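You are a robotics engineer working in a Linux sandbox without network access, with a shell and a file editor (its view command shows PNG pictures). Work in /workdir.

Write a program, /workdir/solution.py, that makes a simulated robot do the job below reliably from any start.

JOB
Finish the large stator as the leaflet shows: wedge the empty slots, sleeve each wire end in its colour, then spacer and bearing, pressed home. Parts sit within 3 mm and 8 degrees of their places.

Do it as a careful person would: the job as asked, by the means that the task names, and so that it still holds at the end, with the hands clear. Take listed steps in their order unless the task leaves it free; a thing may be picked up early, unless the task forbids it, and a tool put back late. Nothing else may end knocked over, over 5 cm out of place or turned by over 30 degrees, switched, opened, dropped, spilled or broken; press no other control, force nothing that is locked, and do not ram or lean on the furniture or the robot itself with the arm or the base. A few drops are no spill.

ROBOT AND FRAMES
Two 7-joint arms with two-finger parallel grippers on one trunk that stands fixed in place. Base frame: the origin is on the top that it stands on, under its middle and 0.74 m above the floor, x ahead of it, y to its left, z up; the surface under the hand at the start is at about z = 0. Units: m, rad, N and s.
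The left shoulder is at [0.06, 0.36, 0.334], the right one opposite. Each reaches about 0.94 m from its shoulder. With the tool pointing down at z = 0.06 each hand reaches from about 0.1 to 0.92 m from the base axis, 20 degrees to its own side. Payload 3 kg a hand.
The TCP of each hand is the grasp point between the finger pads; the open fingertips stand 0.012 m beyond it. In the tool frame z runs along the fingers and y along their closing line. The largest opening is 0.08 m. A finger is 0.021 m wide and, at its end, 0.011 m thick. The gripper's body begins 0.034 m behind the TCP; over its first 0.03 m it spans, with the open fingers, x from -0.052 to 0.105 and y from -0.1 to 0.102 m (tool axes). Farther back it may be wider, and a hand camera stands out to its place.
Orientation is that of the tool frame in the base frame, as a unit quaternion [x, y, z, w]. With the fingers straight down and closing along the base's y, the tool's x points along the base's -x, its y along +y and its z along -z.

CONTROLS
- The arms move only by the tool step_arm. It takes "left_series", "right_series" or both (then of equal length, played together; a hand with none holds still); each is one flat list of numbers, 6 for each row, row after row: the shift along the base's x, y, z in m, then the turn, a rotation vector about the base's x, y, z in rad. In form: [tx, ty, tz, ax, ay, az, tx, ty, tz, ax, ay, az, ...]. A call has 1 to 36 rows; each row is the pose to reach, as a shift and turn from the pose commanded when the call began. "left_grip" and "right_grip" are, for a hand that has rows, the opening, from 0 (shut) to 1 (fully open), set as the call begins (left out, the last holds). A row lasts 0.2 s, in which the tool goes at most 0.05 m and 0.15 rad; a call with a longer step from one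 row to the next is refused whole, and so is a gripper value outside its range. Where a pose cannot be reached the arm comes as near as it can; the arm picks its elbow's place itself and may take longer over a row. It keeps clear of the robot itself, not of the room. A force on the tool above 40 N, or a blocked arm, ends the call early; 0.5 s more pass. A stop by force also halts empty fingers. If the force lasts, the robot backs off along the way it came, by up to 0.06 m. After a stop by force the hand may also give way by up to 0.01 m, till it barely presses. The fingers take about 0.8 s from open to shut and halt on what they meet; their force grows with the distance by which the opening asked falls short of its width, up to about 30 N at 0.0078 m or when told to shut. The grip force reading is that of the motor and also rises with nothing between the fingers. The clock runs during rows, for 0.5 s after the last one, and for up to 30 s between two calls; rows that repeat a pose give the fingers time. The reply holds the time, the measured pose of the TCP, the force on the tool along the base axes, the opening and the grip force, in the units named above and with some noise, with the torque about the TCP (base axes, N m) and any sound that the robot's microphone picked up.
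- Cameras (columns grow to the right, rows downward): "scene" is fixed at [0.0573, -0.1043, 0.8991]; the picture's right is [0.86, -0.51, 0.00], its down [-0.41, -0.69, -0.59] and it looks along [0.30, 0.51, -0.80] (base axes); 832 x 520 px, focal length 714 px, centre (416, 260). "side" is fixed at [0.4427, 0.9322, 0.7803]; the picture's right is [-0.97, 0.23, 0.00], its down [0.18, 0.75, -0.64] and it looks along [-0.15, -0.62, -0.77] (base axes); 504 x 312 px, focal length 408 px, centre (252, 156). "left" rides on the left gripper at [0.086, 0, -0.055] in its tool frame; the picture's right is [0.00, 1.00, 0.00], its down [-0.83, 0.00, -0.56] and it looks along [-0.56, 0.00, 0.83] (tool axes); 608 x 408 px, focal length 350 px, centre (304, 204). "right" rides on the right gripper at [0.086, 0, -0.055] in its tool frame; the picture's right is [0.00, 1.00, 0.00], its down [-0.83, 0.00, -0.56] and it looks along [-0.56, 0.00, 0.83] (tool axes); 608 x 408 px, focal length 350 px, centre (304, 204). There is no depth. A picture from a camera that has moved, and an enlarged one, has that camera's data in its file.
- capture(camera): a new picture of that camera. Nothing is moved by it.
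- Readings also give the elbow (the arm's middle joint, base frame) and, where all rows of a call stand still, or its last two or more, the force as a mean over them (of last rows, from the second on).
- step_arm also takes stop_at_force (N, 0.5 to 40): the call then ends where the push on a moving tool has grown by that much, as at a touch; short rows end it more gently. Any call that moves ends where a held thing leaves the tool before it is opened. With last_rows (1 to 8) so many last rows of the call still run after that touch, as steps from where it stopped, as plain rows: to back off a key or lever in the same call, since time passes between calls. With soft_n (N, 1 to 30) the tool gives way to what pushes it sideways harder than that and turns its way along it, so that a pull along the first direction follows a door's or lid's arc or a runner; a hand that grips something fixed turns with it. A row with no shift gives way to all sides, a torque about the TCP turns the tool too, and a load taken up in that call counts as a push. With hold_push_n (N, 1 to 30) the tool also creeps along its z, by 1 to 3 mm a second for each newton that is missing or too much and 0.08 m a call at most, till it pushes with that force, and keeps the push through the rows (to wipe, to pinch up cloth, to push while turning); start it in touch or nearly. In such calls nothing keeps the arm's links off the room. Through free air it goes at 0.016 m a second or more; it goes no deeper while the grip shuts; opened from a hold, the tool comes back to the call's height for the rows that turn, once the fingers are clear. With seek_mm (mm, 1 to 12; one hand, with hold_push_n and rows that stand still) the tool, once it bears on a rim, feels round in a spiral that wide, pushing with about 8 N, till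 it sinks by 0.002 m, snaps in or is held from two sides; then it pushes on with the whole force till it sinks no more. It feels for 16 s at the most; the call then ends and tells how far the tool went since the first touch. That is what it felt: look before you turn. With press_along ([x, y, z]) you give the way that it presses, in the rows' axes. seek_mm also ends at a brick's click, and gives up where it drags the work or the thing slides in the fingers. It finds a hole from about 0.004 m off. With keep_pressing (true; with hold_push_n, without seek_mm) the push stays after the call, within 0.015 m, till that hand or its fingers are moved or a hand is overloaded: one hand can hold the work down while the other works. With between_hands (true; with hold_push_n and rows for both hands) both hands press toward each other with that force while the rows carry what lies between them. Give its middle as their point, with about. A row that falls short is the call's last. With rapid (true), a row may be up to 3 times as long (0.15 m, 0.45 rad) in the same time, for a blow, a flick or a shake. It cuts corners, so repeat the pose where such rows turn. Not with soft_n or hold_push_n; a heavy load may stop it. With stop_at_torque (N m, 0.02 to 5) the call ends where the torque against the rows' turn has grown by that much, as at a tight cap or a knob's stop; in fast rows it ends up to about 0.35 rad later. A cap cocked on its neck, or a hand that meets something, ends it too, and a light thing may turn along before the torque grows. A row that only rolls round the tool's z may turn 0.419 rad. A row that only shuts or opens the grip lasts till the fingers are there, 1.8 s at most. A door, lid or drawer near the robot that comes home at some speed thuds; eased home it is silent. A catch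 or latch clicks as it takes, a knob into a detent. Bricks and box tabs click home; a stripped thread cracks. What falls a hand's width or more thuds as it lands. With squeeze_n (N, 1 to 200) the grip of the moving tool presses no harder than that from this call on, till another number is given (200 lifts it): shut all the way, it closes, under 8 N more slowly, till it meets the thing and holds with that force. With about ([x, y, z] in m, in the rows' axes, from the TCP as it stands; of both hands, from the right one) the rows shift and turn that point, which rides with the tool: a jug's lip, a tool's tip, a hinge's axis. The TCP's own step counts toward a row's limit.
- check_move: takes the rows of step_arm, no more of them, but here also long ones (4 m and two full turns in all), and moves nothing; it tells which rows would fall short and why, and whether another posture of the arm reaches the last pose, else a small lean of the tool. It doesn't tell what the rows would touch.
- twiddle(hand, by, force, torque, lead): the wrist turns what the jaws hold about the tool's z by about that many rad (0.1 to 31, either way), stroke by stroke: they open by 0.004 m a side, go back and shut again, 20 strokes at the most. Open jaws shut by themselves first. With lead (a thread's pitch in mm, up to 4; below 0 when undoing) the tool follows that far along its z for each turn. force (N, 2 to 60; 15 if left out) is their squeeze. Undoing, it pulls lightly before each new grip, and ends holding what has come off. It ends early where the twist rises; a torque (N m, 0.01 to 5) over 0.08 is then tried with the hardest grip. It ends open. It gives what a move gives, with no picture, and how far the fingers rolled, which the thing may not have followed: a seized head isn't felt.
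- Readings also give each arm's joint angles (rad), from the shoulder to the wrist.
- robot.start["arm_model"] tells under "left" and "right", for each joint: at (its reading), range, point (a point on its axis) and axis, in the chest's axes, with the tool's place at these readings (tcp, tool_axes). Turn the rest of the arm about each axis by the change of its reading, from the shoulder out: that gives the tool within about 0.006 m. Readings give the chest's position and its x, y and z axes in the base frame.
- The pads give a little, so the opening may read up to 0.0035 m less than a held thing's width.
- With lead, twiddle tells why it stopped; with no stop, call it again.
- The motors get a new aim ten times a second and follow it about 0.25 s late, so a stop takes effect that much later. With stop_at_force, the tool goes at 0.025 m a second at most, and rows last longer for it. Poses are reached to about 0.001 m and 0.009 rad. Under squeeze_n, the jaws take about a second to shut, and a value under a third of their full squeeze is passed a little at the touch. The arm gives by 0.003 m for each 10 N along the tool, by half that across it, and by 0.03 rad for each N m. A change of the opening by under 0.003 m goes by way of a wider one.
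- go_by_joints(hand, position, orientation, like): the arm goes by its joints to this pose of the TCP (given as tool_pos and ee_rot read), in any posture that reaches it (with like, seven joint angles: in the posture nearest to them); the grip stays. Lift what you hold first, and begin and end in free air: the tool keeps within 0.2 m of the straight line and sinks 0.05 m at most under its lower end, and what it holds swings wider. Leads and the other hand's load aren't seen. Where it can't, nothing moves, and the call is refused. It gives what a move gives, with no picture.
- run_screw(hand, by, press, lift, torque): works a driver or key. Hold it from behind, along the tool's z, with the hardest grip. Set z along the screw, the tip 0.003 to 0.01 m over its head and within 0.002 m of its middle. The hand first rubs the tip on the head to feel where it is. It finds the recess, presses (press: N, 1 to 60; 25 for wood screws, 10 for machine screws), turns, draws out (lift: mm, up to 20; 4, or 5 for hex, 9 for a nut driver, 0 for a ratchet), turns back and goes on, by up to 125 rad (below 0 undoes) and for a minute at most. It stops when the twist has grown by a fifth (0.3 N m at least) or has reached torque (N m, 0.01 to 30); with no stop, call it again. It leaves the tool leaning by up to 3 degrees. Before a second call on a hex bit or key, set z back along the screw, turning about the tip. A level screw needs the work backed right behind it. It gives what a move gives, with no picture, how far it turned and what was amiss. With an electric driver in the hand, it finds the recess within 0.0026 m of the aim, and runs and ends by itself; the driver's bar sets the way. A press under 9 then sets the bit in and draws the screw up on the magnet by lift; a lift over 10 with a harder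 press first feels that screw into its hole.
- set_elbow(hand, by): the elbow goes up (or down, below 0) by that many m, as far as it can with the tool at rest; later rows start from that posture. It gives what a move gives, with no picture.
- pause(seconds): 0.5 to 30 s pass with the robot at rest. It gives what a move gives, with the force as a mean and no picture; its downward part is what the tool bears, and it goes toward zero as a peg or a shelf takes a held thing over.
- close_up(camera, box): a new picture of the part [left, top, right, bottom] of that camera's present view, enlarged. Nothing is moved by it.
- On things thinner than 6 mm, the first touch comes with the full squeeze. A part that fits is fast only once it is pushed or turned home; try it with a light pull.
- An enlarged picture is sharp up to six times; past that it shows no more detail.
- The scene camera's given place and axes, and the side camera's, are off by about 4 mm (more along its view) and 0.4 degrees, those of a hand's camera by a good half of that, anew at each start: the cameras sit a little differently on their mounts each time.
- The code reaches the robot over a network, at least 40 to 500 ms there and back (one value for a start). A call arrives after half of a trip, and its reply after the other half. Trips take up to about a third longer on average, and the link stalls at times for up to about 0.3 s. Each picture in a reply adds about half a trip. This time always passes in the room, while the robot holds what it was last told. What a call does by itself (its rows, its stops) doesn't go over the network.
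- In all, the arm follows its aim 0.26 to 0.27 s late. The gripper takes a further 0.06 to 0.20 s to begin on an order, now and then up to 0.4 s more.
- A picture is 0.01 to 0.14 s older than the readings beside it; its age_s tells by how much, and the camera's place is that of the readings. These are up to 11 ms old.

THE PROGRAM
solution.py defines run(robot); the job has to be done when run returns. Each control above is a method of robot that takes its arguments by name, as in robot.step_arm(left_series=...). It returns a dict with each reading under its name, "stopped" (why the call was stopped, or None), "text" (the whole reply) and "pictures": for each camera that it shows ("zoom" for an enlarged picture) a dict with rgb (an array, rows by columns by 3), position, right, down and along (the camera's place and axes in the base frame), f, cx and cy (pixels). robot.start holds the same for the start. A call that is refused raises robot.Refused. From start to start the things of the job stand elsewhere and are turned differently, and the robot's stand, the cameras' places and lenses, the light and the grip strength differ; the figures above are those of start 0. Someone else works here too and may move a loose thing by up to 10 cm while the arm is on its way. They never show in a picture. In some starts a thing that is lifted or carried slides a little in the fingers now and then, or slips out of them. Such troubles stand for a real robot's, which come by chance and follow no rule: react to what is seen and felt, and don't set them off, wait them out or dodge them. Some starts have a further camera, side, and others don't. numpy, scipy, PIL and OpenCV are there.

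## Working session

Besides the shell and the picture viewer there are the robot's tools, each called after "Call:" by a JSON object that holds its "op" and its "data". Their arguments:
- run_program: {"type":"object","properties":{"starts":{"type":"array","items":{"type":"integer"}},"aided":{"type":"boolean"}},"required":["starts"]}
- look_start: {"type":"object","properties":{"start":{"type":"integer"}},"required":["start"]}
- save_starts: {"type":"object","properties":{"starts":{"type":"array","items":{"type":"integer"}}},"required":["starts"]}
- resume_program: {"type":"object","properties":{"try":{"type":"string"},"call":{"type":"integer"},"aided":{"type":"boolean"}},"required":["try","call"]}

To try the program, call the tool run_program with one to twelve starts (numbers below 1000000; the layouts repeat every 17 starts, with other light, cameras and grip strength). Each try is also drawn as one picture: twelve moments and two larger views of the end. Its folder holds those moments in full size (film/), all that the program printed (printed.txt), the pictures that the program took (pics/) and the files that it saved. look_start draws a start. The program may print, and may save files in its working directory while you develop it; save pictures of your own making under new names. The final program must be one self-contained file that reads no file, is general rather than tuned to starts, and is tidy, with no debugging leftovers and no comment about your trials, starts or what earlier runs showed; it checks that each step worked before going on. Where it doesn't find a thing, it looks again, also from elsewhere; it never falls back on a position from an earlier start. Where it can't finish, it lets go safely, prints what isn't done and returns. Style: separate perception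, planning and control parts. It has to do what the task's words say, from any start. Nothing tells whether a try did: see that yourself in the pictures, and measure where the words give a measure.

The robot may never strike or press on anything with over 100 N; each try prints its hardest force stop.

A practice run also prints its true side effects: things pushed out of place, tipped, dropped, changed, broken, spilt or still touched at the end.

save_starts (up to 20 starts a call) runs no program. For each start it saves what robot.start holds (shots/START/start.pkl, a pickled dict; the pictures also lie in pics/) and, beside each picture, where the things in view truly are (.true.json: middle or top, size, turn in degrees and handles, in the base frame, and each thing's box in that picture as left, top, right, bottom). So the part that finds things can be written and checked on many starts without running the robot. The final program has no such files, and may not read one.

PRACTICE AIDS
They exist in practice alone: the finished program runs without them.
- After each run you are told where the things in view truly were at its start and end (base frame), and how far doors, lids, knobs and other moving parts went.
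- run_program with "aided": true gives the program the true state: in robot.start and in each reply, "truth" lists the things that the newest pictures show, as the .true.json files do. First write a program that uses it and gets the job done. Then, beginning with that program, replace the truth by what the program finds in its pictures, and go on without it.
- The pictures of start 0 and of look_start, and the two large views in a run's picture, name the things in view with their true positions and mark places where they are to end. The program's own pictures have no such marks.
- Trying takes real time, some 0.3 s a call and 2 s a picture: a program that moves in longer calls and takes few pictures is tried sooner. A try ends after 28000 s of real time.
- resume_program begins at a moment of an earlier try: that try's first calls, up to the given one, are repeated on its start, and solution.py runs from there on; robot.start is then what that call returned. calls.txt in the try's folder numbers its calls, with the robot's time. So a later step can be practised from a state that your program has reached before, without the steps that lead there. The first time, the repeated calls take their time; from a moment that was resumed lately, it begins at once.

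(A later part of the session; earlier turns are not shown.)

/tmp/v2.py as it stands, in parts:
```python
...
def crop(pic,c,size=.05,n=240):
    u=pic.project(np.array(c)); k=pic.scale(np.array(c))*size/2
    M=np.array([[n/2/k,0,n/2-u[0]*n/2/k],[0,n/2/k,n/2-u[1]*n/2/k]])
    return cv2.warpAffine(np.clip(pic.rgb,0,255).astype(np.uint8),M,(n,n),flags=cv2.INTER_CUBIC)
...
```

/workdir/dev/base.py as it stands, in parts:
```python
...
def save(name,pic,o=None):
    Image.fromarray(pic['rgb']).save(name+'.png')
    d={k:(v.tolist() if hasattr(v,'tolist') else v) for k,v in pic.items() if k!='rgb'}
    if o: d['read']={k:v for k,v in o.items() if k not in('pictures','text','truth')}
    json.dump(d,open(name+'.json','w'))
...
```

Call:
{"op": "run_program", "data": {"starts": [81,82,83,84,85,86], "aided": false}}

```text
start 81: the program ran to its end; ended at 680 s after 319 calls; force stops 0; side effects: none; picture: runs/049_start81/film.png
truly, at the start (base frame, m): red sleeve middle [0.326, -0.039, 0.03], turned -123.0 degrees; yellow sleeve middle [0.283, -0.106, 0.03], turned -123.0 degrees; blue sleeve middle [0.348, -0.005, 0.03], turned -123.0 degrees; black sleeve middle [0.305, -0.072, 0.03], turned -123.0 degrees; slot wedge middle [0.346, 0.387, 0.02], turned -117.0 degrees; slot wedge middle [0.328, 0.352, 0.02], turned -117.0 degrees; slot wedge middle [0.31, 0.316, 0.02], turned -117.0 degrees; slot wedge middle [0.292, 0.28, 0.02], turned -117.0 degrees; brass spacer middle [0.407, 0.345, 0.006], turned -153.0 degrees; shielded bearing middle [0.475, -0.103, 0.005], turned 177.0 degrees; stator leaflet middle [0.556, 0.184, 0.133], turned -94.0 degrees; folded blue shorts middle [0.28, 0.633, 0.024], turned -89.0 degrees; folded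 grey shorts middle [0.274, 0.624, 0.008], turned -91.0 degrees; large stator middle [0.31, 0.12, 0.061], turned -90.0 degrees; wedge rack middle [0.319, 0.334, 0.008], turned -117.0 degrees; sleeve rack middle [0.315, -0.055, 0.014], turned -123.0 degrees
truly, at the end (base frame, m): red sleeve middle [0.284, 0.145, 0.094], turned -106.0 degrees; yellow sleeve middle [0.285, 0.094, 0.094], turned -105.0 degrees; blue sleeve middle [0.335, 0.094, 0.094], turned -106.0 degrees; black sleeve middle [0.336, 0.145, 0.094], turned -115.0 degrees; slot wedge middle [0.366, 0.12, 0.059], turned -180.0 degrees; slot wedge middle [0.254, 0.12, 0.059], turned -180.0 degrees; slot wedge middle [0.311, 0.064, 0.059], turned -90.0 degrees; slot wedge middle [0.31, 0.175, 0.059], turned -90.0 degrees; brass spacer middle [0.31, 0.12, 0.083], turned -163.0 degrees; shielded bearing middle [0.31, 0.12, 0.094], turned -113.0 degrees
The stator is finished.

start 82: the program ran to its end; ended at 749 s after 348 calls; force stops 0; side effects: none; picture: runs/049_start82/film.png
truly, at the start (base frame, m): red sleeve middle [0.313, 0.205, 0.03], turned -72.0 degrees; yellow sleeve middle [0.338, 0.129, 0.03], turned -72.0 degrees; blue sleeve middle [0.301, 0.243, 0.03], turned -72.0 degrees; black sleeve middle [0.326, 0.167, 0.03], turned -72.0 degrees; slot wedge middle [0.373, 0.613, 0.02], turned -94.0 degrees; slot wedge middle [0.371, 0.573, 0.02], turned -94.0 degrees; slot wedge middle [0.368, 0.533, 0.02], turned -94.0 degrees; slot wedge middle [0.365, 0.493, 0.02], turned -94.0 degrees; brass spacer middle [0.216, 0.558, 0.006], turned 85.0 degrees; shielded bearing middle [0.199, 0.058, 0.005], turned 64.0 degrees; large stator middle [0.36, 0.37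, 0.061], turned -90.0 degrees; wedge rack middle [0.369, 0.553, 0.008], turned -94.0 degrees; stator leaflet middle [0.553, 0.339, 0.133], turned -85.0 degrees; upper motor cover middle [0.415, -0.055, 0.021], turned -70.0 degrees; cover screw middle [0.505, -0.235, 0.041], turned -90.0 degrees; ceiling fan motor leaflet middle [0.637, -0.28, 0.133], turned -90.0 degrees
truly, at the end (base frame, m): red sleeve middle [0.334, 0.396, 0.094], turned -48.0 degrees; yellow sleeve middle [0.334, 0.344, 0.094], turned -65.0 degrees; blue sleeve middle [0.385, 0.344, 0.094], turned -45.0 degrees; black sleeve middle [0.385, 0.395, 0.094], turned -26.0 degrees; slot wedge middle [0.305, 0.369, 0.059], turned 180.0 degrees; slot wedge middle [0.36, 0.314, 0.059], turned -90.0 degrees; slot wedge middle [0.36, 0.425, 0.059], turned -89.0 degrees; slot wedge middle [0.415, 0.37, 0.059], turned 0.0 degrees; brass spacer middle [0.36, 0.37, 0.083], turned 35.0 degrees; shielded bearing middle [0.36, 0.37, 0.094], turned 124.0 degrees; yellow screwdriver middle [0.505, -0.332, 0.083], turned -90.0 degrees; folded blue shorts middle [0.33, 0.883, 0.024], turned -89.0 degrees; folded grey shorts middle [0.324, 0.874, 0.008], turned -91.0 degrees; cover screw middle [0.505, -0.295, 0.041], turned -90.0 degrees; cover screw middle [0.505, -0.265, 0.041], turned -90.0 degrees
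wedge at 180 degrees: the part slipped out of the fingers
The stator is finished.

start 83: the program ran to its end; ended at 863 s after 421 calls; force stops 0; side effects: none; picture: runs/049_start83/film.png
truly, at the start (base frame, m): red sleeve middle [0.205, 0.033, 0.03], turned -114.0 degrees; yellow sleeve middle [0.172, -0.039, 0.03], turned -114.0 degrees; blue sleeve middle [0.222, 0.07, 0.03], turned -114.0 degrees; black sleeve middle [0.189, -0.003, 0.03], turned -114.0 degrees; slot wedge middle [0.313, 0.385, 0.02], turned -117.0 degrees; slot wedge middle [0.294, 0.349, 0.02], turned -117.0 degrees; slot wedge middle [0.276, 0.314, 0.02], turned -117.0 degrees; slot wedge middle [0.258, 0.278, 0.02], turned -117.0 degrees; brass spacer middle [0.384, 0.294, 0.006], turned -140.0 degrees; shielded bearing middle [0.296, 0.042, 0.005], turned -40.0 degrees; stator leaflet middle [0.566, 0.158, 0.133], turned -81.0 degrees; large stator middle [0.36, 0.17, 0.061], turned -90.0 degrees; folded blue shorts middle [0.33, 0.683, 0.024], turned -89.0 degrees; folded grey shorts middle [0.324, 0.674, 0.008], turned -91.0 degrees; wedge rack middle [0.285, 0.332, 0.008], turned -117.0 degrees
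truly, at the end (base frame, m): red sleeve middle [0.335, 0.196, 0.094], turned -125.0 degrees; yellow sleeve middle [0.335, 0.145, 0.094], turned -125.0 degrees; blue sleeve middle [0.386, 0.144, 0.094], turned -123.0 degrees; black sleeve middle [0.386, 0.196, 0.094], turned -125.0 degrees; slot wedge middle [0.416, 0.17, 0.059], turned -180.0 degrees; slot wedge middle [0.36, 0.225, 0.059], turned 91.0 degrees; slot wedge middle [0.36, 0.114, 0.059], turned -89.0 degrees; slot wedge middle [0.304, 0.17, 0.059], turned -180.0 degrees; brass spacer middle [0.36, 0.17, 0.083], turned 41.0 degrees; shielded bearing middle [0.36, 0.17, 0.094], turned -60.0 degrees; yellow screwdriver middle [0.505, -0.532, 0.083], turned -90.0 degrees; cover screw middle [0.505, -0.435, 0.041], turned -90.0 degrees; folded blue shorts middle [0.33, 0.683, 0.024], turned -89.0 degrees
brass spacer: the fingers met something
brass spacer: the part slipped out of the fingers
The stator is finished.

start 84: the program ran to its end; ended at 741 s after 320 calls; force stops 0; side effects: none; picture: runs/049_start84/film.png
truly, at the start (base frame, m): red sleeve middle [0.259, -0.067, 0.03], turned -56.0 degrees; yellow sleeve middle [0.304, -0.134, 0.03], turned -56.0 degrees; blue sleeve middle [0.237, -0.034, 0.03], turned -56.0 degrees; black sleeve middle [0.281, -0.101, 0.03], turned -56.0 degrees; slot wedge middle [0.204, 0.275, 0.02], turned -98.0 degrees; slot wedge middle [0.199, 0.235, 0.02], turned -98.0 degrees; slot wedge middle [0.194, 0.196, 0.02], turned -98.0 degrees; slot wedge middle [0.188, 0.156, 0.02], turned -98.0 degrees; brass spacer middle [0.326, 0.283, 0.006], turned -143.0 degrees; shielded bearing middle [0.206, 0.077, 0.005], turned -38.0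 degrees; stator leaflet middle [0.497, 0.101, 0.133], turned -90.0 degrees; folded blue shorts middle [0.28, 0.633, 0.024], turned -89.0 degrees; folded grey shorts middle [0.274, 0.624, 0.008], turned -91.0 degrees; large stator middle [0.31, 0.12, 0.061], turned -90.0 degrees; wedge rack middle [0.196, 0.216, 0.008], turned -98.0 degrees
truly, at the end (base frame, m): red sleeve middle [0.285, 0.145, 0.094], turned -45.0 degrees; yellow sleeve middle [0.285, 0.095, 0.094], turned -35.0 degrees; blue sleeve middle [0.336, 0.094, 0.094], turned -65.0 degrees; black sleeve middle [0.336, 0.145, 0.094], turned -46.0 degrees; slot wedge middle [0.31, 0.064, 0.059], turned -90.0 degrees; slot wedge middle [0.31, 0.175, 0.059], turned -90.0 degrees; slot wedge middle [0.365, 0.12, 0.059], turned 3.0 degrees; slot wedge middle [0.254, 0.12, 0.059], turned 0.0 degrees; brass spacer middle [0.31, 0.12, 0.083], turned -103.0 degrees; shielded bearing middle [0.31, 0.12, 0.094], turned -28.0 degrees
The stator is finished.

start 85: the program ran to its end; ended at 587 s after 302 calls; force stops 0; side effects: none; picture: runs/049_start85/film.png
truly, at the start (base frame, m): red sleeve middle [0.407, 0.211, 0.03], turned -78.0 degrees; yellow sleeve middle [0.424, 0.133, 0.03], turned -78.0 degrees; blue sleeve middle [0.398, 0.25, 0.03], turned -78.0 degrees; black sleeve middle [0.415, 0.172, 0.03], turned -78.0 degrees; slot wedge middle [0.414, 0.618, 0.02], turned -110.0 degrees; slot wedge middle [0.4, 0.581, 0.02], turned -110.0 degrees; slot wedge middle [0.386, 0.543, 0.02], turned -110.0 degrees; slot wedge middle [0.373, 0.506, 0.02], turned -110.0 degrees; brass spacer middle [0.215, 0.593, 0.006], turned 100.0 degrees; shielded bearing middle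 [0.463, 0.315, 0.005], turned -26.0 degrees; large stator middle [0.36, 0.37, 0.061], turned -90.0 degrees; wedge rack middle [0.393, 0.562, 0.008], turned -110.0 degrees; stator leaflet middle [0.641, 0.367, 0.133], turned -89.0 degrees; upper motor cover middle [0.415, -0.055, 0.021], turned -70.0 degrees; sleeve rack middle [0.411, 0.191, 0.014], turned -78.0 degrees; ceiling fan motor leaflet middle [0.637, -0.28, 0.133], turned -90.0 degrees
truly, at the end (base frame, m): red sleeve middle [0.335, 0.396, 0.094], turned -36.0 degrees; yellow sleeve middle [0.334, 0.345, 0.094], turned -46.0 degrees; blue sleeve middle [0.385, 0.345, 0.094], turned -55.0 degrees; black sleeve middle [0.385, 0.395, 0.094], turned -46.0 degrees; slot wedge middle [0.36, 0.425, 0.059], turned -90.0 degrees; slot wedge middle [0.416, 0.37, 0.059], turned -176.0 degrees; slot wedge middle [0.36, 0.315, 0.059], turned -90.0 degrees; slot wedge middle [0.305, 0.37, 0.059], turned -180.0 degrees; brass spacer middle [0.36, 0.37, 0.083], turned 39.0 degrees; shielded bearing middle [0.36, 0.37, 0.094], turned -27.0 degrees; yellow screwdriver middle [0.505, -0.332, 0.083], turned -90.0 degrees; folded blue shorts middle [0.33, 0.883, 0.024], turned -89.0 degrees; folded grey shorts middle [0.324, 0.874, 0.008], turned -91.0 degrees; cover screw middle [0.505, -0.295, 0.041], turned -90.0 degrees
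The stator is finished.

start 86: the program ran to its end; ended at 619 s after 316 calls; force stops 0; side effects: none; picture: runs/049_start86/film.png
truly, at the start (base frame, m): red sleeve middle [0.431, 0.293, 0.03], turned -106.0 degrees; yellow sleeve middle [0.408, 0.216, 0.03], turned -106.0 degrees; blue sleeve middle [0.442, 0.331, 0.03], turned -106.0 degrees; black sleeve middle [0.419, 0.254, 0.03], turned -106.0 degrees; slot wedge middle [0.154, 0.647, 0.02], turned -56.0 degrees; slot wedge middle [0.176, 0.613, 0.02], turned -56.0 degrees; slot wedge middle [0.198, 0.58, 0.02], turned -56.0 degrees; slot wedge middle [0.221, 0.547, 0.02], turned -56.0 degrees; brass spacer middle [0.419, 0.579, 0.006], turned -38.0 degrees; shielded bearing middle [0.267, 0.333, 0.005], turned 28.0 degrees; ceiling fan motor leaflet middle [0.637, -0.18, 0.133], turned -90.0 degrees; upper motor cover middle [0.415, 0.045, 0.021], turned -70.0 degrees; yellow screwdriver middle [0.505, -0.232, 0.083], turned -90.0 degrees; stator leaflet middle [0.598, 0.408, 0.133], turned -88.0 degrees; sleeve rack middle [0.425, 0.273, 0.014], turned -106.0 degrees; wedge rack middle [0.187, 0.597, 0.008], turned -56.0 degrees
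truly, at the end (base frame, m): red sleeve middle [0.335, 0.495, 0.094], turned -125.0 degrees; yellow sleeve middle [0.334, 0.444, 0.094], turned -55.0 degrees; blue sleeve middle [0.385, 0.444, 0.094], turned -96.0 degrees; black sleeve middle [0.385, 0.495, 0.094], turned -55.0 degrees; slot wedge middle [0.305, 0.47, 0.059], turned -179.0 degrees; slot wedge middle [0.415, 0.47, 0.059], turned 0.0 degrees; slot wedge middle [0.36, 0.525, 0.059], turned -90.0 degrees; slot wedge middle [0.36, 0.414, 0.059], turned 92.0 degrees; brass spacer middle [0.36, 0.47, 0.083], turned -68.0 degrees; shielded bearing middle [0.36, 0.47, 0.094], turned 79.0 degrees; yellow screwdriver middle [0.505, -0.232, 0.083], turned -90.0 degrees; wound stator middle [0.45, -0.39, 0.061], turned -90.0 degrees; folded blue shorts middle [0.33, 0.983, 0.024], turned -89.0 degrees
The stator is finished.
```

Call:
{"op": "run_program", "data": {"starts": [87,88,89,90,91,92], "aided": false}}

```text
start 87: the program ran to its end; ended at 552 s after 302 calls; force stops 0; side effects: none; picture: runs/050_start87/film.png
truly, at the start (base frame, m): red sleeve middle [0.386, 0.192, 0.03], turned -102.0 degrees; yellow sleeve middle [0.37, 0.113, 0.03], turned -102.0 degrees; blue sleeve middle [0.394, 0.231, 0.03], turned -102.0 degrees; black sleeve middle [0.378, 0.153, 0.03], turned -102.0 degrees; slot wedge middle [0.286, 0.617, 0.02], turned -80.0 degrees; slot wedge middle [0.293, 0.578, 0.02], turned -80.0 degrees; slot wedge middle [0.3, 0.538, 0.02], turned -80.0 degrees; slot wedge middle [0.306, 0.499, 0.02], turned -80.0 degrees; brass spacer middle [0.449, 0.543, 0.006], turned -64.0 degrees; shielded bearing middle [0.297, 0.165, 0.005], turned -20.0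 degrees; stator leaflet middle [0.61, 0.42, 0.133], turned -86.0 degrees; large stator middle [0.36, 0.37, 0.061], turned -90.0 degrees; wedge rack middle [0.296, 0.558, 0.008], turned -80.0 degrees; upper motor cover middle [0.415, -0.055, 0.021], turned -70.0 degrees; sleeve rack middle [0.382, 0.172, 0.014], turned -102.0 degrees; ceiling fan motor leaflet middle [0.637, -0.28, 0.133], turned -90.0 degrees
truly, at the end (base frame, m): red sleeve middle [0.335, 0.395, 0.094], turned -162.0 degrees; yellow sleeve middle [0.334, 0.345, 0.094], turned -65.0 degrees; blue sleeve middle [0.385, 0.344, 0.094], turned -84.0 degrees; black sleeve middle [0.385, 0.395, 0.094], turned -65.0 degrees; slot wedge middle [0.305, 0.37, 0.059], turned 180.0 degrees; slot wedge middle [0.416, 0.37, 0.059], turned -180.0 degrees; slot wedge middle [0.36, 0.314, 0.059], turned -90.0 degrees; slot wedge middle [0.36, 0.426, 0.059], turned -90.0 degrees; brass spacer middle [0.36, 0.37, 0.083], turned -74.0 degrees; shielded bearing middle [0.36, 0.37, 0.094], turned 20.0 degrees; yellow screwdriver middle [0.505, -0.332, 0.083], turned -90.0 degrees; folded blue shorts middle [0.33, 0.883, 0.024], turned -89.0 degrees; folded grey shorts middle [0.324, 0.875, 0.008], turned -91.0 degrees; cover screw middle [0.505, -0.295, 0.041], turned -90.0 degrees
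The stator is finished.

start 88: the program ran to its end; ended at 589 s after 321 calls; force stops 0; side effects: none; picture: runs/050_start88/film.png
truly, at the start (base frame, m): red sleeve middle [0.155, 0.009, 0.03], turned -55.0 degrees; yellow sleeve middle [0.2, -0.056, 0.03], turned -55.0 degrees; blue sleeve middle [0.132, 0.042, 0.03], turned -55.0 degrees; black sleeve middle [0.178, -0.024, 0.03], turned -55.0 degrees; slot wedge middle [0.187, 0.283, 0.02], turned -86.0 degrees; slot wedge middle [0.19, 0.243, 0.02], turned -86.0 degrees; slot wedge middle [0.193, 0.203, 0.02], turned -86.0 degrees; slot wedge middle [0.196, 0.163, 0.02], turned -86.0 degrees; brass spacer middle [0.396, 0.227, 0.006], turned -20.0 degrees; shielded bearing middle [0.344, -0.072, 0.005], turned -5.0 degrees; stator leaflet middle [0.579, 0.084, 0.133], turned -88.0 degrees; large stator middle [0.31, 0.12, 0.061], turned -90.0 degrees; folded blue shorts middle [0.28, 0.633, 0.024], turned -89.0 degrees; folded grey shorts middle [0.274, 0.624, 0.008], turned -91.0 degrees
truly, at the end (base frame, m): red sleeve middle [0.285, 0.145, 0.094], turned -104.0 degrees; yellow sleeve middle [0.285, 0.094, 0.094], turned -84.0 degrees; blue sleeve middle [0.336, 0.094, 0.094], turned -116.0 degrees; black sleeve middle [0.336, 0.146, 0.094], turned -55.0 degrees; slot wedge middle [0.31, 0.065, 0.059], turned -92.0 degrees; slot wedge middle [0.31, 0.175, 0.059], turned 88.0 degrees; slot wedge middle [0.365, 0.12, 0.059], turned -180.0 degrees; slot wedge middle [0.254, 0.12, 0.059], turned 0.0 degrees; brass spacer middle [0.31, 0.12, 0.083], turned -32.0 degrees; shielded bearing middle [0.31, 0.12, 0.094], turned 15.0 degrees
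The stator is finished.

start 89: the program ran to its end; ended at 712 s after 375 calls; force stops 0; side effects: none; picture: runs/050_start89/film.png
truly, at the start (base frame, m): red sleeve middle [0.232, 0.312, 0.03], turned -100.0 degrees; yellow sleeve middle [0.218, 0.233, 0.03], turned -100.0 degrees; blue sleeve middle [0.239, 0.351, 0.03], turned -100.0 degrees; black sleeve middle [0.225, 0.273, 0.03], turned -100.0 degrees; slot wedge middle [0.208, 0.633, 0.02], turned -60.0 degrees; slot wedge middle [0.228, 0.599, 0.02], turned -60.0 degrees; slot wedge middle [0.248, 0.564, 0.02], turned -60.0 degrees; slot wedge middle [0.268, 0.529, 0.02], turned -60.0 degrees; brass spacer middle [0.459, 0.452, 0.006], turned -109.0 degrees; shielded bearing middle [0.446, 0.261, 0.005], turned 62.0 degrees; large stator middle [0.36, 0.37, 0.061], turned -90.0 degrees; stator leaflet middle [0.634, 0.37, 0.133], turned -90.0 degrees; wedge rack middle [0.238, 0.581, 0.008], turned -60.0 degrees; sleeve rack middle [0.228, 0.292, 0.014], turned -100.0 degrees; upper motor cover middle [0.415, -0.055, 0.021], turned -70.0 degrees
truly, at the end (base frame, m): red sleeve middle [0.334, 0.395, 0.094], turned -174.0 degrees; yellow sleeve middle [0.335, 0.344, 0.094], turned 105.0 degrees; blue sleeve middle [0.386, 0.344, 0.094], turned -135.0 degrees; black sleeve middle [0.385, 0.395, 0.094], turned -56.0 degrees; slot wedge middle [0.305, 0.37, 0.059], turned 180.0 degrees; slot wedge middle [0.415, 0.37, 0.059], turned 179.0 degrees; slot wedge middle [0.36, 0.314, 0.059], turned -90.0 degrees; slot wedge middle [0.36, 0.426, 0.059], turned -90.0 degrees; brass spacer middle [0.36, 0.37, 0.083], turned -121.0 degrees; shielded bearing middle [0.36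, 0.37, 0.094], turned 71.0 degrees; yellow screwdriver middle [0.505, -0.332, 0.083], turned -90.0 degrees; folded blue shorts middle [0.33, 0.883, 0.024], turned -89.0 degrees; folded grey shorts middle [0.324, 0.874, 0.008], turned -91.0 degrees; cover screw middle [0.505, -0.295, 0.041], turned -90.0 degrees; cover screw middle [0.505, -0.265, 0.041], turned -90.0 degrees
yellow sleeve: the part slipped out of the fingers
The stator is finished.

start 90: the program ran to its end; ended at 606 s after 304 calls; force stops 0; side effects: none; picture: runs/050_start90/film.png
truly, at the start (base frame, m): red sleeve middle [0.444, -0.014, 0.03], turned -105.0 degrees; yellow sleeve middle [0.423, -0.091, 0.03], turned -105.0 degrees; blue sleeve middle [0.454, 0.025, 0.03], turned -105.0 degrees; black sleeve middle [0.434, -0.053, 0.03], turned -105.0 degrees; slot wedge middle [0.379, 0.416, 0.02], turned -119.0 degrees; slot wedge middle [0.36, 0.381, 0.02], turned -119.0 degrees; slot wedge middle [0.341, 0.346, 0.02], turned -119.0 degrees; slot wedge middle [0.321, 0.311, 0.02], turned -119.0 degrees; brass spacer middle [0.471, 0.256, 0.006], turned 6.0 degrees; shielded bearing middle [0.277, 0.049, 0.005], turned 122.0 degrees; stator leaflet middle [0.618, 0.196, 0.133], turned -91.0 degrees; wedge rack middle [0.35, 0.363, 0.008], turned -119.0 degrees; sleeve rack middle [0.439, -0.033, 0.014], turned -105.0 degrees; large stator middle [0.36, 0.17, 0.061], turned -90.0 degrees; folded blue shorts middle [0.33, 0.683, 0.024], turned -89.0 degrees; folded grey shorts middle [0.324, 0.674, 0.008], turned -91.0 degrees
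truly, at the end (base frame, m): red sleeve middle [0.335, 0.196, 0.094], turned -65.0 degrees; yellow sleeve middle [0.335, 0.145, 0.094], turned -96.0 degrees; blue sleeve middle [0.385, 0.144, 0.094], turned -105.0 degrees; black sleeve middle [0.386, 0.196, 0.094], turned -115.0 degrees; slot wedge middle [0.416, 0.169, 0.059], turned -180.0 degrees; slot wedge middle [0.304, 0.17, 0.059], turned -180.0 degrees; slot wedge middle [0.36, 0.226, 0.059], turned -90.0 degrees; slot wedge middle [0.36, 0.115, 0.059], turned 92.0 degrees; brass spacer middle [0.36, 0.17, 0.083], turned 7.0 degrees; shielded bearing middle [0.36, 0.17, 0.094], turned 102.0 degrees; yellow screwdriver middle [0.505, -0.532, 0.083], turned -90.0 degrees; cover screw middle [0.505, -0.435, 0.041], turned -90.0 degrees; folded blue shorts middle [0.33, 0.683, 0.024], turned -89.0 degrees
The stator is finished.

start 91: the program ran to its end; ended at 913 s after 450 calls; force stops 0; side effects: none; picture: runs/050_start91/film.png
truly, at the start (base frame, m): red sleeve middle [0.277, -0.061, 0.03], turned -100.0 degrees; yellow sleeve middle [0.263, -0.139, 0.03], turned -100.0 degrees; blue sleeve middle [0.284, -0.021, 0.03], turned -100.0 degrees; black sleeve middle [0.27, -0.1, 0.03], turned -100.0 degrees; slot wedge middle [0.346, 0.384, 0.02], turned -110.0 degrees; slot wedge middle [0.332, 0.346, 0.02], turned -110.0 degrees; slot wedge middle [0.318, 0.308, 0.02], turned -110.0 degrees; slot wedge middle [0.304, 0.271, 0.02], turned -110.0 degrees; brass spacer middle [0.415, 0.2, 0.006], turned -56.0 degrees; shielded bearing middle [0.396, -0.054, 0.005], turned -134.0 degrees; wedge rack middle [0.325, 0.327, 0.008], turned -110.0 degrees; stator leaflet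 middle [0.564, 0.139, 0.133], turned -88.0 degrees; folded blue shorts middle [0.28, 0.633, 0.024], turned -89.0 degrees; large stator middle [0.31, 0.12, 0.061], turned -90.0 degrees; folded grey shorts middle [0.274, 0.624, 0.008], turned -91.0 degrees
truly, at the end (base frame, m): red sleeve middle [0.285, 0.144, 0.094], turned -95.0 degrees; yellow sleeve middle [0.284, 0.095, 0.094], turned -108.0 degrees; blue sleeve middle [0.336, 0.094, 0.094], turned -75.0 degrees; black sleeve middle [0.336, 0.145, 0.094], turned -85.0 degrees; slot wedge middle [0.365, 0.12, 0.059], turned -179.0 degrees; slot wedge middle [0.254, 0.12, 0.059], turned 180.0 degrees; slot wedge middle [0.31, 0.175, 0.059], turned -90.0 degrees; slot wedge middle [0.31, 0.065, 0.059], turned -89.0 degrees; brass spacer middle [0.31, 0.12, 0.083], turned -57.0 degrees; shielded bearing middle [0.31, 0.12, 0.094], turned -114.0 degrees; yellow screwdriver middle [0.455, -0.582, 0.083], turned -90.0 degrees; cover screw middle [0.455, -0.485, 0.041], turned -90.0 degrees
steel bearing: the part slipped out of the fingers
steel bearing: the part slipped out of the fingers
steel bearing: no part for it is found
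The stator is finished.

start 92: the program ran to its end; ended at 659 s after 348 calls; force stops 0; side effects: none; picture: runs/050_start92/film.png
truly, at the start (base frame, m): red sleeve middle [0.141, 0.064, 0.03], turned -55.0 degrees; yellow sleeve middle [0.187, -0.001, 0.03], turned -55.0 degrees; blue sleeve middle [0.118, 0.097, 0.03], turned -55.0 degrees; black sleeve middle [0.164, 0.031, 0.03], turned -55.0 degrees; slot wedge middle [0.272, 0.431, 0.02], turned -82.0 degrees; slot wedge middle [0.277, 0.392, 0.02], turned -82.0 degrees; slot wedge middle [0.282, 0.352, 0.02], turned -82.0 degrees; slot wedge middle [0.288, 0.312, 0.02], turned -82.0 degrees; brass spacer middle [0.126, 0.256, 0.006], turned -32.0 degrees; shielded bearing middle [0.347, 0.344, 0.005], turned 73.0 degrees; stator leaflet middle [0.524, 0.142, 0.133], turned -88.0 degrees; folded blue shorts middle [0.28, 0.683, 0.024], turned -89.0 degrees; folded grey shorts middle [0.274, 0.675, 0.008], turned -91.0 degrees; wedge rack middle [0.28, 0.372, 0.008], turned -82.0 degrees; large stator middle [0.31, 0.17, 0.061], turned -90.0 degrees
truly, at the end (base frame, m): red sleeve middle [0.285, 0.195, 0.094], turned -105.0 degrees; yellow sleeve middle [0.285, 0.144, 0.094], turned -75.0 degrees; blue sleeve middle [0.336, 0.144, 0.094], turned -114.0 degrees; black sleeve middle [0.336, 0.195, 0.094], turned -115.0 degrees; slot wedge middle [0.311, 0.114, 0.059], turned -90.0 degrees; slot wedge middle [0.254, 0.17, 0.059], turned 179.0 degrees; slot wedge middle [0.31, 0.226, 0.059], turned -90.0 degrees; slot wedge middle [0.366, 0.17, 0.059], turned 180.0 degrees; brass spacer middle [0.31, 0.17, 0.083], turned 108.0 degrees; shielded bearing middle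 [0.31, 0.17, 0.094], turned 53.0 degrees; cover screw middle [0.455, -0.435, 0.041], turned -90.0 degrees; folded blue shorts middle [0.28, 0.683, 0.024], turned -89.0 degrees; ceiling fan motor leaflet middle [0.587, -0.48, 0.133], turned -90.0 degrees
The stator is finished.
```

```bash
cd /workdir; cp solution.py old/final_050.py; cp -r src old/src_050 2>/dev/null; for s in 049_start82 049_start83 050_start89 050_start91; do echo == $s; cat runs/$s/printed.txt; ls runs/$s; grep -i -c "click" runs/$s/calls.txt; grep -i -c "thud" runs/$s/calls.txt; done
```

```text
== 049_start82
wedge at 180 degrees: the part slipped out of the fingers
The stator is finished.
calls.txt
film
film.png
pics
printed.txt
solution.py
0
0
== 049_start83
brass spacer: the fingers met something
brass spacer: the part slipped out of the fingers
The stator is finished.
calls.txt
film
film.png
pics
printed.txt
solution.py
0
0
== 050_start89
yellow sleeve: the part slipped out of the fingers
The stator is finished.
calls.txt
film
film.png
pics
printed.txt
solution.py
0
0
== 050_start91
steel bearing: the part slipped out of the fingers
steel bearing: the part slipped out of the fingers
steel bearing: no part for it is found
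The stator is finished.
calls.txt
film
film.png
pics
printed.txt
solution.py
0
0
```

View /workdir/runs/050_start91/film.png

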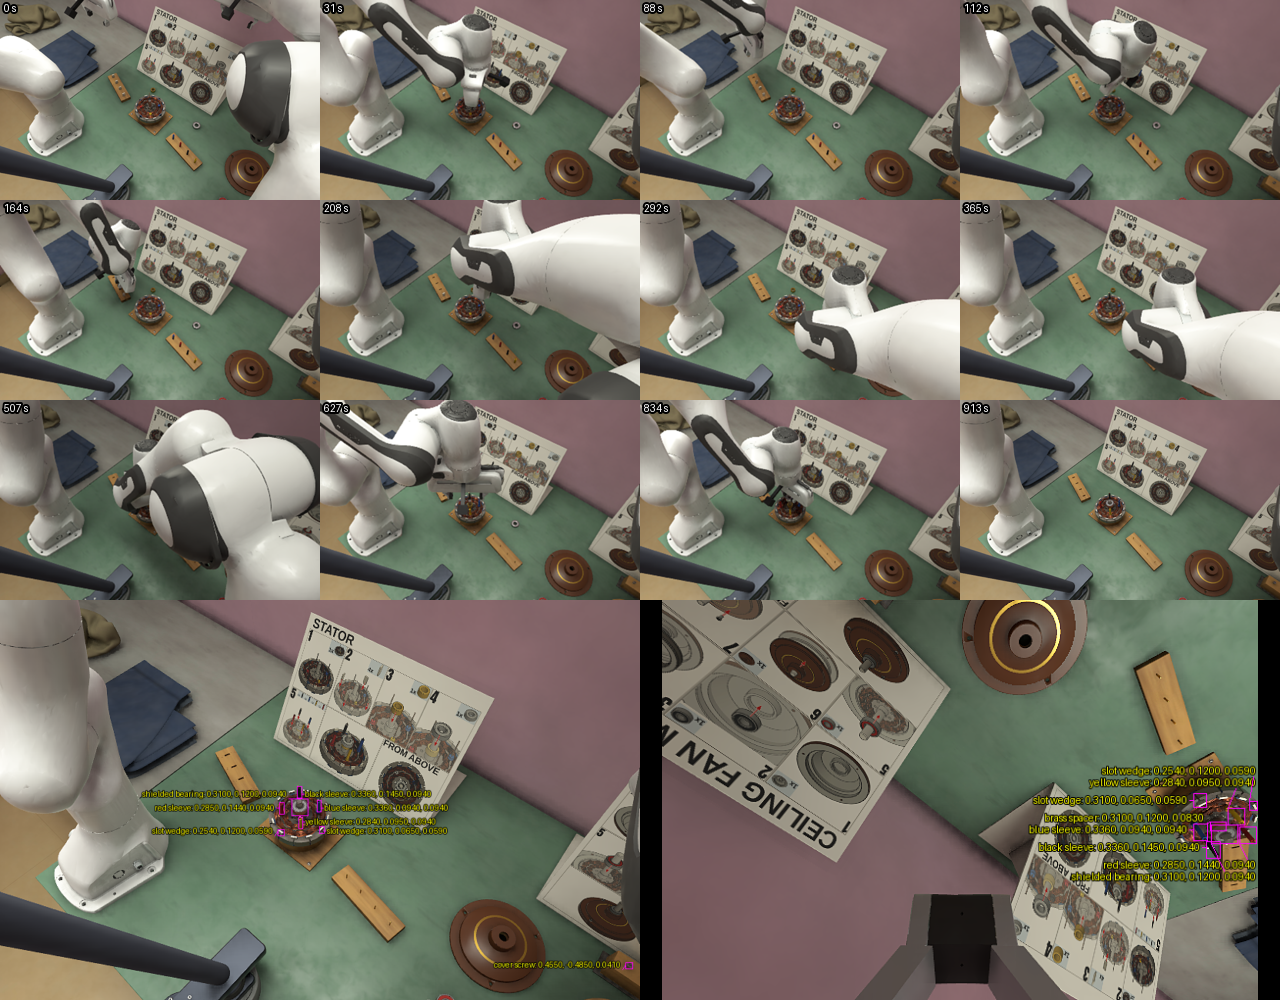

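```bash
cd /workdir
grep -n -i "snap" solution.py; echo; grep -n -i -E "DBG|debug|pickle|open\(|truth|imwrite|start [0-9]|runs/" solution.py; echo; awk '/def (press|finish|do_job|run|report)[a-z_]*\(/{print NR": "$0}' solution.py
```

```text
1490:        self.heard_snap = False
1516:        self.heard_snap |= 'snap' in reply['text']
1903:            raise Setback('it does not snap in, and neither hand can turn it over')
1925:            if seat.shape is BEARING and not any(arm.heard_snap for arm in self.arms.values()):      # it is upside down
1928:                raise Setback('it has not snapped in')


1876:     def press(self, seat):
2003: def run(robot):
```

```bash
cd /workdir; sed -n 1,40p solution.py; echo ...; sed -n 1872,2006p solution.py
```

```text
"""Finish the large stator: wedges, then sleeves, then spacer and bearing.

Perception finds the things by colour from above and measures them by their
edges from close by.  Planning picks hand, grasp and arm posture for each part.
Control moves the arms, and the job at the end ties the three together.

Units are m, rad and N.  A pose is a 4 x 4 matrix in the base frame.
"""
from collections import Counter
from dataclasses import dataclass, field, replace
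from itertools import permutations

import cv2
import numpy as np
from scipy.ndimage import uniform_filter
from scipy.optimize import least_squares
from scipy.sparse.csgraph import dijkstra
from scipy.spatial.distance import cdist
from scipy.spatial.transform import Rotation

MM = 1e-3
DEG = np.pi / 180
HANDS = ('left', 'right')


class Setback(Exception):
    """A step did not work; the message tells what was seen or felt."""


class Slip(Setback):
    """The held part has left the fingers."""


# ==========================================================================
# Geometry and the things of the job
# ==========================================================================

def pose(place=(0, 0, 0), axes=np.eye(3)):
    result = np.eye(4)
    result[:3, :3], result[:3, 3] = axes, place
...
                touched = True
                arm.rise(self.tool_at(seat, over + 8 * MM)[2, 3])
        raise Setback('the part does not go in')

    def press(self, seat):
        """Press the part home with the fingertips, and feel where it then stands."""
        stroke, shape = plan_press(self.planner, seat, self.arm.hand), seat.shape
        if stroke is None:
            raise Setback('neither hand can press there')
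        planned = np.linalg.inv(self.scene.stator) @ shift(z=-HOVER) @ stroke.low
        self.use(stroke.hand)
        arm = self.arm
        arm.grip(shape.straddle)
        self.approach(stroke)
        above = shift(z=shape.entry + shape.length - shape.home + 3 * MM)
        arm.glide(above @ self.scene.stator @ planned)
        self.sight_stator()
        home = self.scene.stator @ planned
        arm.glide(above @ home)
        stopped = (arm.move(shift(z=4 * MM) @ home, 1.2 * MM, force=PRESS)
                   or arm.move(shift(z=-9 * MM) @ home, 0.6 * MM, force=PRESS))
        proud = arm.pose[2, 3] - home[2, 3]
        if not stopped or abs(proud) > 2.5 * MM:
            raise Setback(f'pressed, the fingertips stand {proud / MM:.1f} mm above its home')
        self.withdraw()

    def turn_over(self, seat):
        """Take a ring off the shaft and set it on its rim; grip it anew with the hand upright, and tip it over."""
        part = Part(seat.shape, seat.colour, seat.pose(self.scene.stator, seat.shape.home))
        transfer = plan_turnover(self.planner, part, self.arm.hand)
        if transfer is None:
            raise Setback('it does not snap in, and neither hand can turn it over')
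        self.take(transfer)
        seat.state = 'empty'
        self.touch_down(transfer.place)
        arm, opening = self.arm, transfer.grip.opening
        leaning, middle = arm.aim, shift(*carried(self.held, np.array([0, 0, -part.shape.length / 2])))
        arm.let_go(opening)
        arm.glide(shift(z=MM) @ leaning @ middle @ turn(y=-STEEPEST) @ np.linalg.inv(middle))
        arm.grip(0)
        arm.rise(arm.aim[2, 3] + 3 * MM)
        arm.move(shift(z=4 * MM) @ leaning, rest=2, force=GUARD)
        arm.grip(opening)
        self.withdraw()

    # The order of things

    def advance(self, seat):
        """Do the next step for this seat: press its part home, fit it, or first move it to a better place."""
        scene = self.scene
        self.planner.least_room = LEAST_ROOM if self.tries[seat] < MOST_TRIES / 2 else LAST_ROOM
        if seat.state == 'on':
            self.press(seat)
            if seat.shape is BEARING and not any(arm.heard_snap for arm in self.arms.values()):      # it is upside down
                if self.tries[seat] + 2 <= MOST_TRIES:
                    self.turn_over(seat)
                raise Setback('it has not snapped in')
            seat.state = 'home'
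            return
        if seat.shape in RINGS and self.tries[seat] > 2:      # look at it closely this time
            scene.parts = [part for part in scene.parts if part.colour != seat.colour]
        if not any(part.colour == seat.colour for part in scene.parts):
            scene.parts += self.search(seat)
        parts = [part for part in scene.parts if part.colour == seat.colour]
        transfer = plan_transfer(self.planner, parts, seat, self.arm.hand)
        if transfer is None or transfer.cost > COSTLY:
            relocation = plan_relocation(self.planner, parts[0], seat, self.arm.hand)
            if relocation is not None:
                self.take(relocation)
                return self.put_down(relocation.place)
        if transfer is None:
            self.tries[seat] += 1
            raise Setback('neither hand can bring the part there')
        self.take(transfer)
        self.insert(seat)
        self.arm.grip(self.arm.width + APPROACH)
        seat.state = 'on' if seat.shape in RINGS else seat_state([self.sight_stator()], scene.stator, seat)
        if seat.state == 'empty':
            raise Setback('the part is not seen in its seat')

    def back_off(self):
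        """Get the hand clear, and lay down what it holds: on a bare spot, or else where it came from."""
        self.withdraw()
        if self.arm.load is not None:
            transfer = self.transfer
            puts = plan_put_downs(self.planner, transfer.part, transfer.grip, transfer.pick)
            self.put_down(puts[0] if puts else transfer.pick)

    def next_seat(self):
        """The first seat that is not done and still has tries left.  The bearing waits for the spacer."""
        for seat in self.scene.seats:
            if seat.state != 'home' and self.tries[seat] < MOST_TRIES:
                return seat
            if seat.state != 'home' and seat.shape is SPACER:
                break
        return None

    def work(self):
        """Take stock, then fill the seats in their order, till a look at the stator shows nothing more to do."""
        self.seat = None
        self.back_off()
        self.survey()
        while (seat := self.next_seat()) is not None:
            self.seat = seat
            self.tries[seat] += 1
            self.advance(seat)
            if self.next_seat() is None:
                self.seat = None
                self.study_stator(final=True)

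    def do(self):
        for arm in self.arms.values():
            arm.rise(CLEAR_HEIGHT)
        for _ in range(MOST_SETBACKS):
            try:
                self.work()
                break
            except (Setback, self.robot.Refused) as setback:
                print(f'{self.seat or "Taking stock"}: {setback}')
                if self.stroke is not None and not isinstance(setback, Slip):
                    self.planner.failed.append(self.stroke)
        try:
            self.back_off()
            self.arm.travel(PARKED[self.arm.hand])
        except (Setback, self.robot.Refused) as setback:
            print(f'Clearing the hands: {setback}')

    def undone(self):
        return [str(seat) for seat in self.scene.seats if seat.state != 'home'] if self.scene.seats else ['everything']


def run(robot):
    job = Job(robot)
    job.do()
    print('Not done: ' + ', '.join(job.undone()) if job.undone() else 'The stator is finished.')
```

```bash
cd /workdir; awk '/def study_stator/{f=1} f{print; n++} n>32{exit}' solution.py; ls runs/049_start82/film | tail -4; python - <<'E'
from PIL import Image
import glob
runs=sorted(glob.glob('/workdir/runs/049_start*'))+sorted(glob.glob('/workdir/runs/050_start*'))
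W,H=416,260
out=Image.new('RGB',(W*3,H*4))
for i,r in enumerate(runs):
    im=Image.open(r+'/film.png').convert('RGB').crop((960,400,1280,600)).resize((W,H),Image.LANCZOS)
    out.paste(im,((i%3)*W,(i//3)*H))
out.save('/workdir/dev/ends_050.png')
print([r.split('/')[-1] for r in runs])
E
```

```text
    def study_stator(self, final=False):
        """Look at the stator from all sides: that gives its pose, the camera's mount, and the state of the seats.

        A fallen part may hide a seat, so those that are done are doubted only at the final look.
        """
        scene = self.scene
        pictures = self.pictures_of(self.stator_outline(), (0.33, 0.21, 0.21, 0.21))
        self.planner.blind[self.arm.hand] = len(pictures) < 2
        if len(pictures) < 2:
            raise Setback('the arm gets to no place from where to see the stator')
        scene.stator, self.arm.mount = calibrate(pictures, scene.stator)
        self.first_pictures, self.last_pictures = self.first_pictures or pictures, pictures
        if not scene.seats:
            scene.seats = order_seats(self.planner, find_seats(pictures, scene.stator))
        for seat in scene.seats:
            if seat.state != 'home' or (final and seat.shape not in RINGS):
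                seat.state = seat_state(pictures, scene.stator, seat)

    def sight_stator(self):
        """Measure the stator anew from where the hand is.  Returns the picture."""
        picture = self.arm.look(self.stator_outline())
        self.scene.stator = measure_stator(picture, self.scene.stator)
        return picture

    def sight_held(self, touched):
        """Measure anew how the part sits in the fingers."""
        arm, shape = self.arm, self.transfer.part.shape
        picture = arm.look(box_round(arm.pose @ self.held, shape, 10 * MM))
        self.held = measure_held(picture, arm.pose, shape, self.held, arm.width, touched)

    def search(self, seat):
        """Find a part for the seat, wherever it stands or lies.  A doubtful sight of it on the stator comes last."""
        scene, shape = self.scene, seat.shape
08_413s.png
09_513s.png
10_609s.png
11_749s.png
['049_start81', '049_start82', '049_start83', '049_start84', '049_start85', '049_start86', '050_start87', '050_start88', '050_start89', '050_start90', '050_start91', '050_start92']
```

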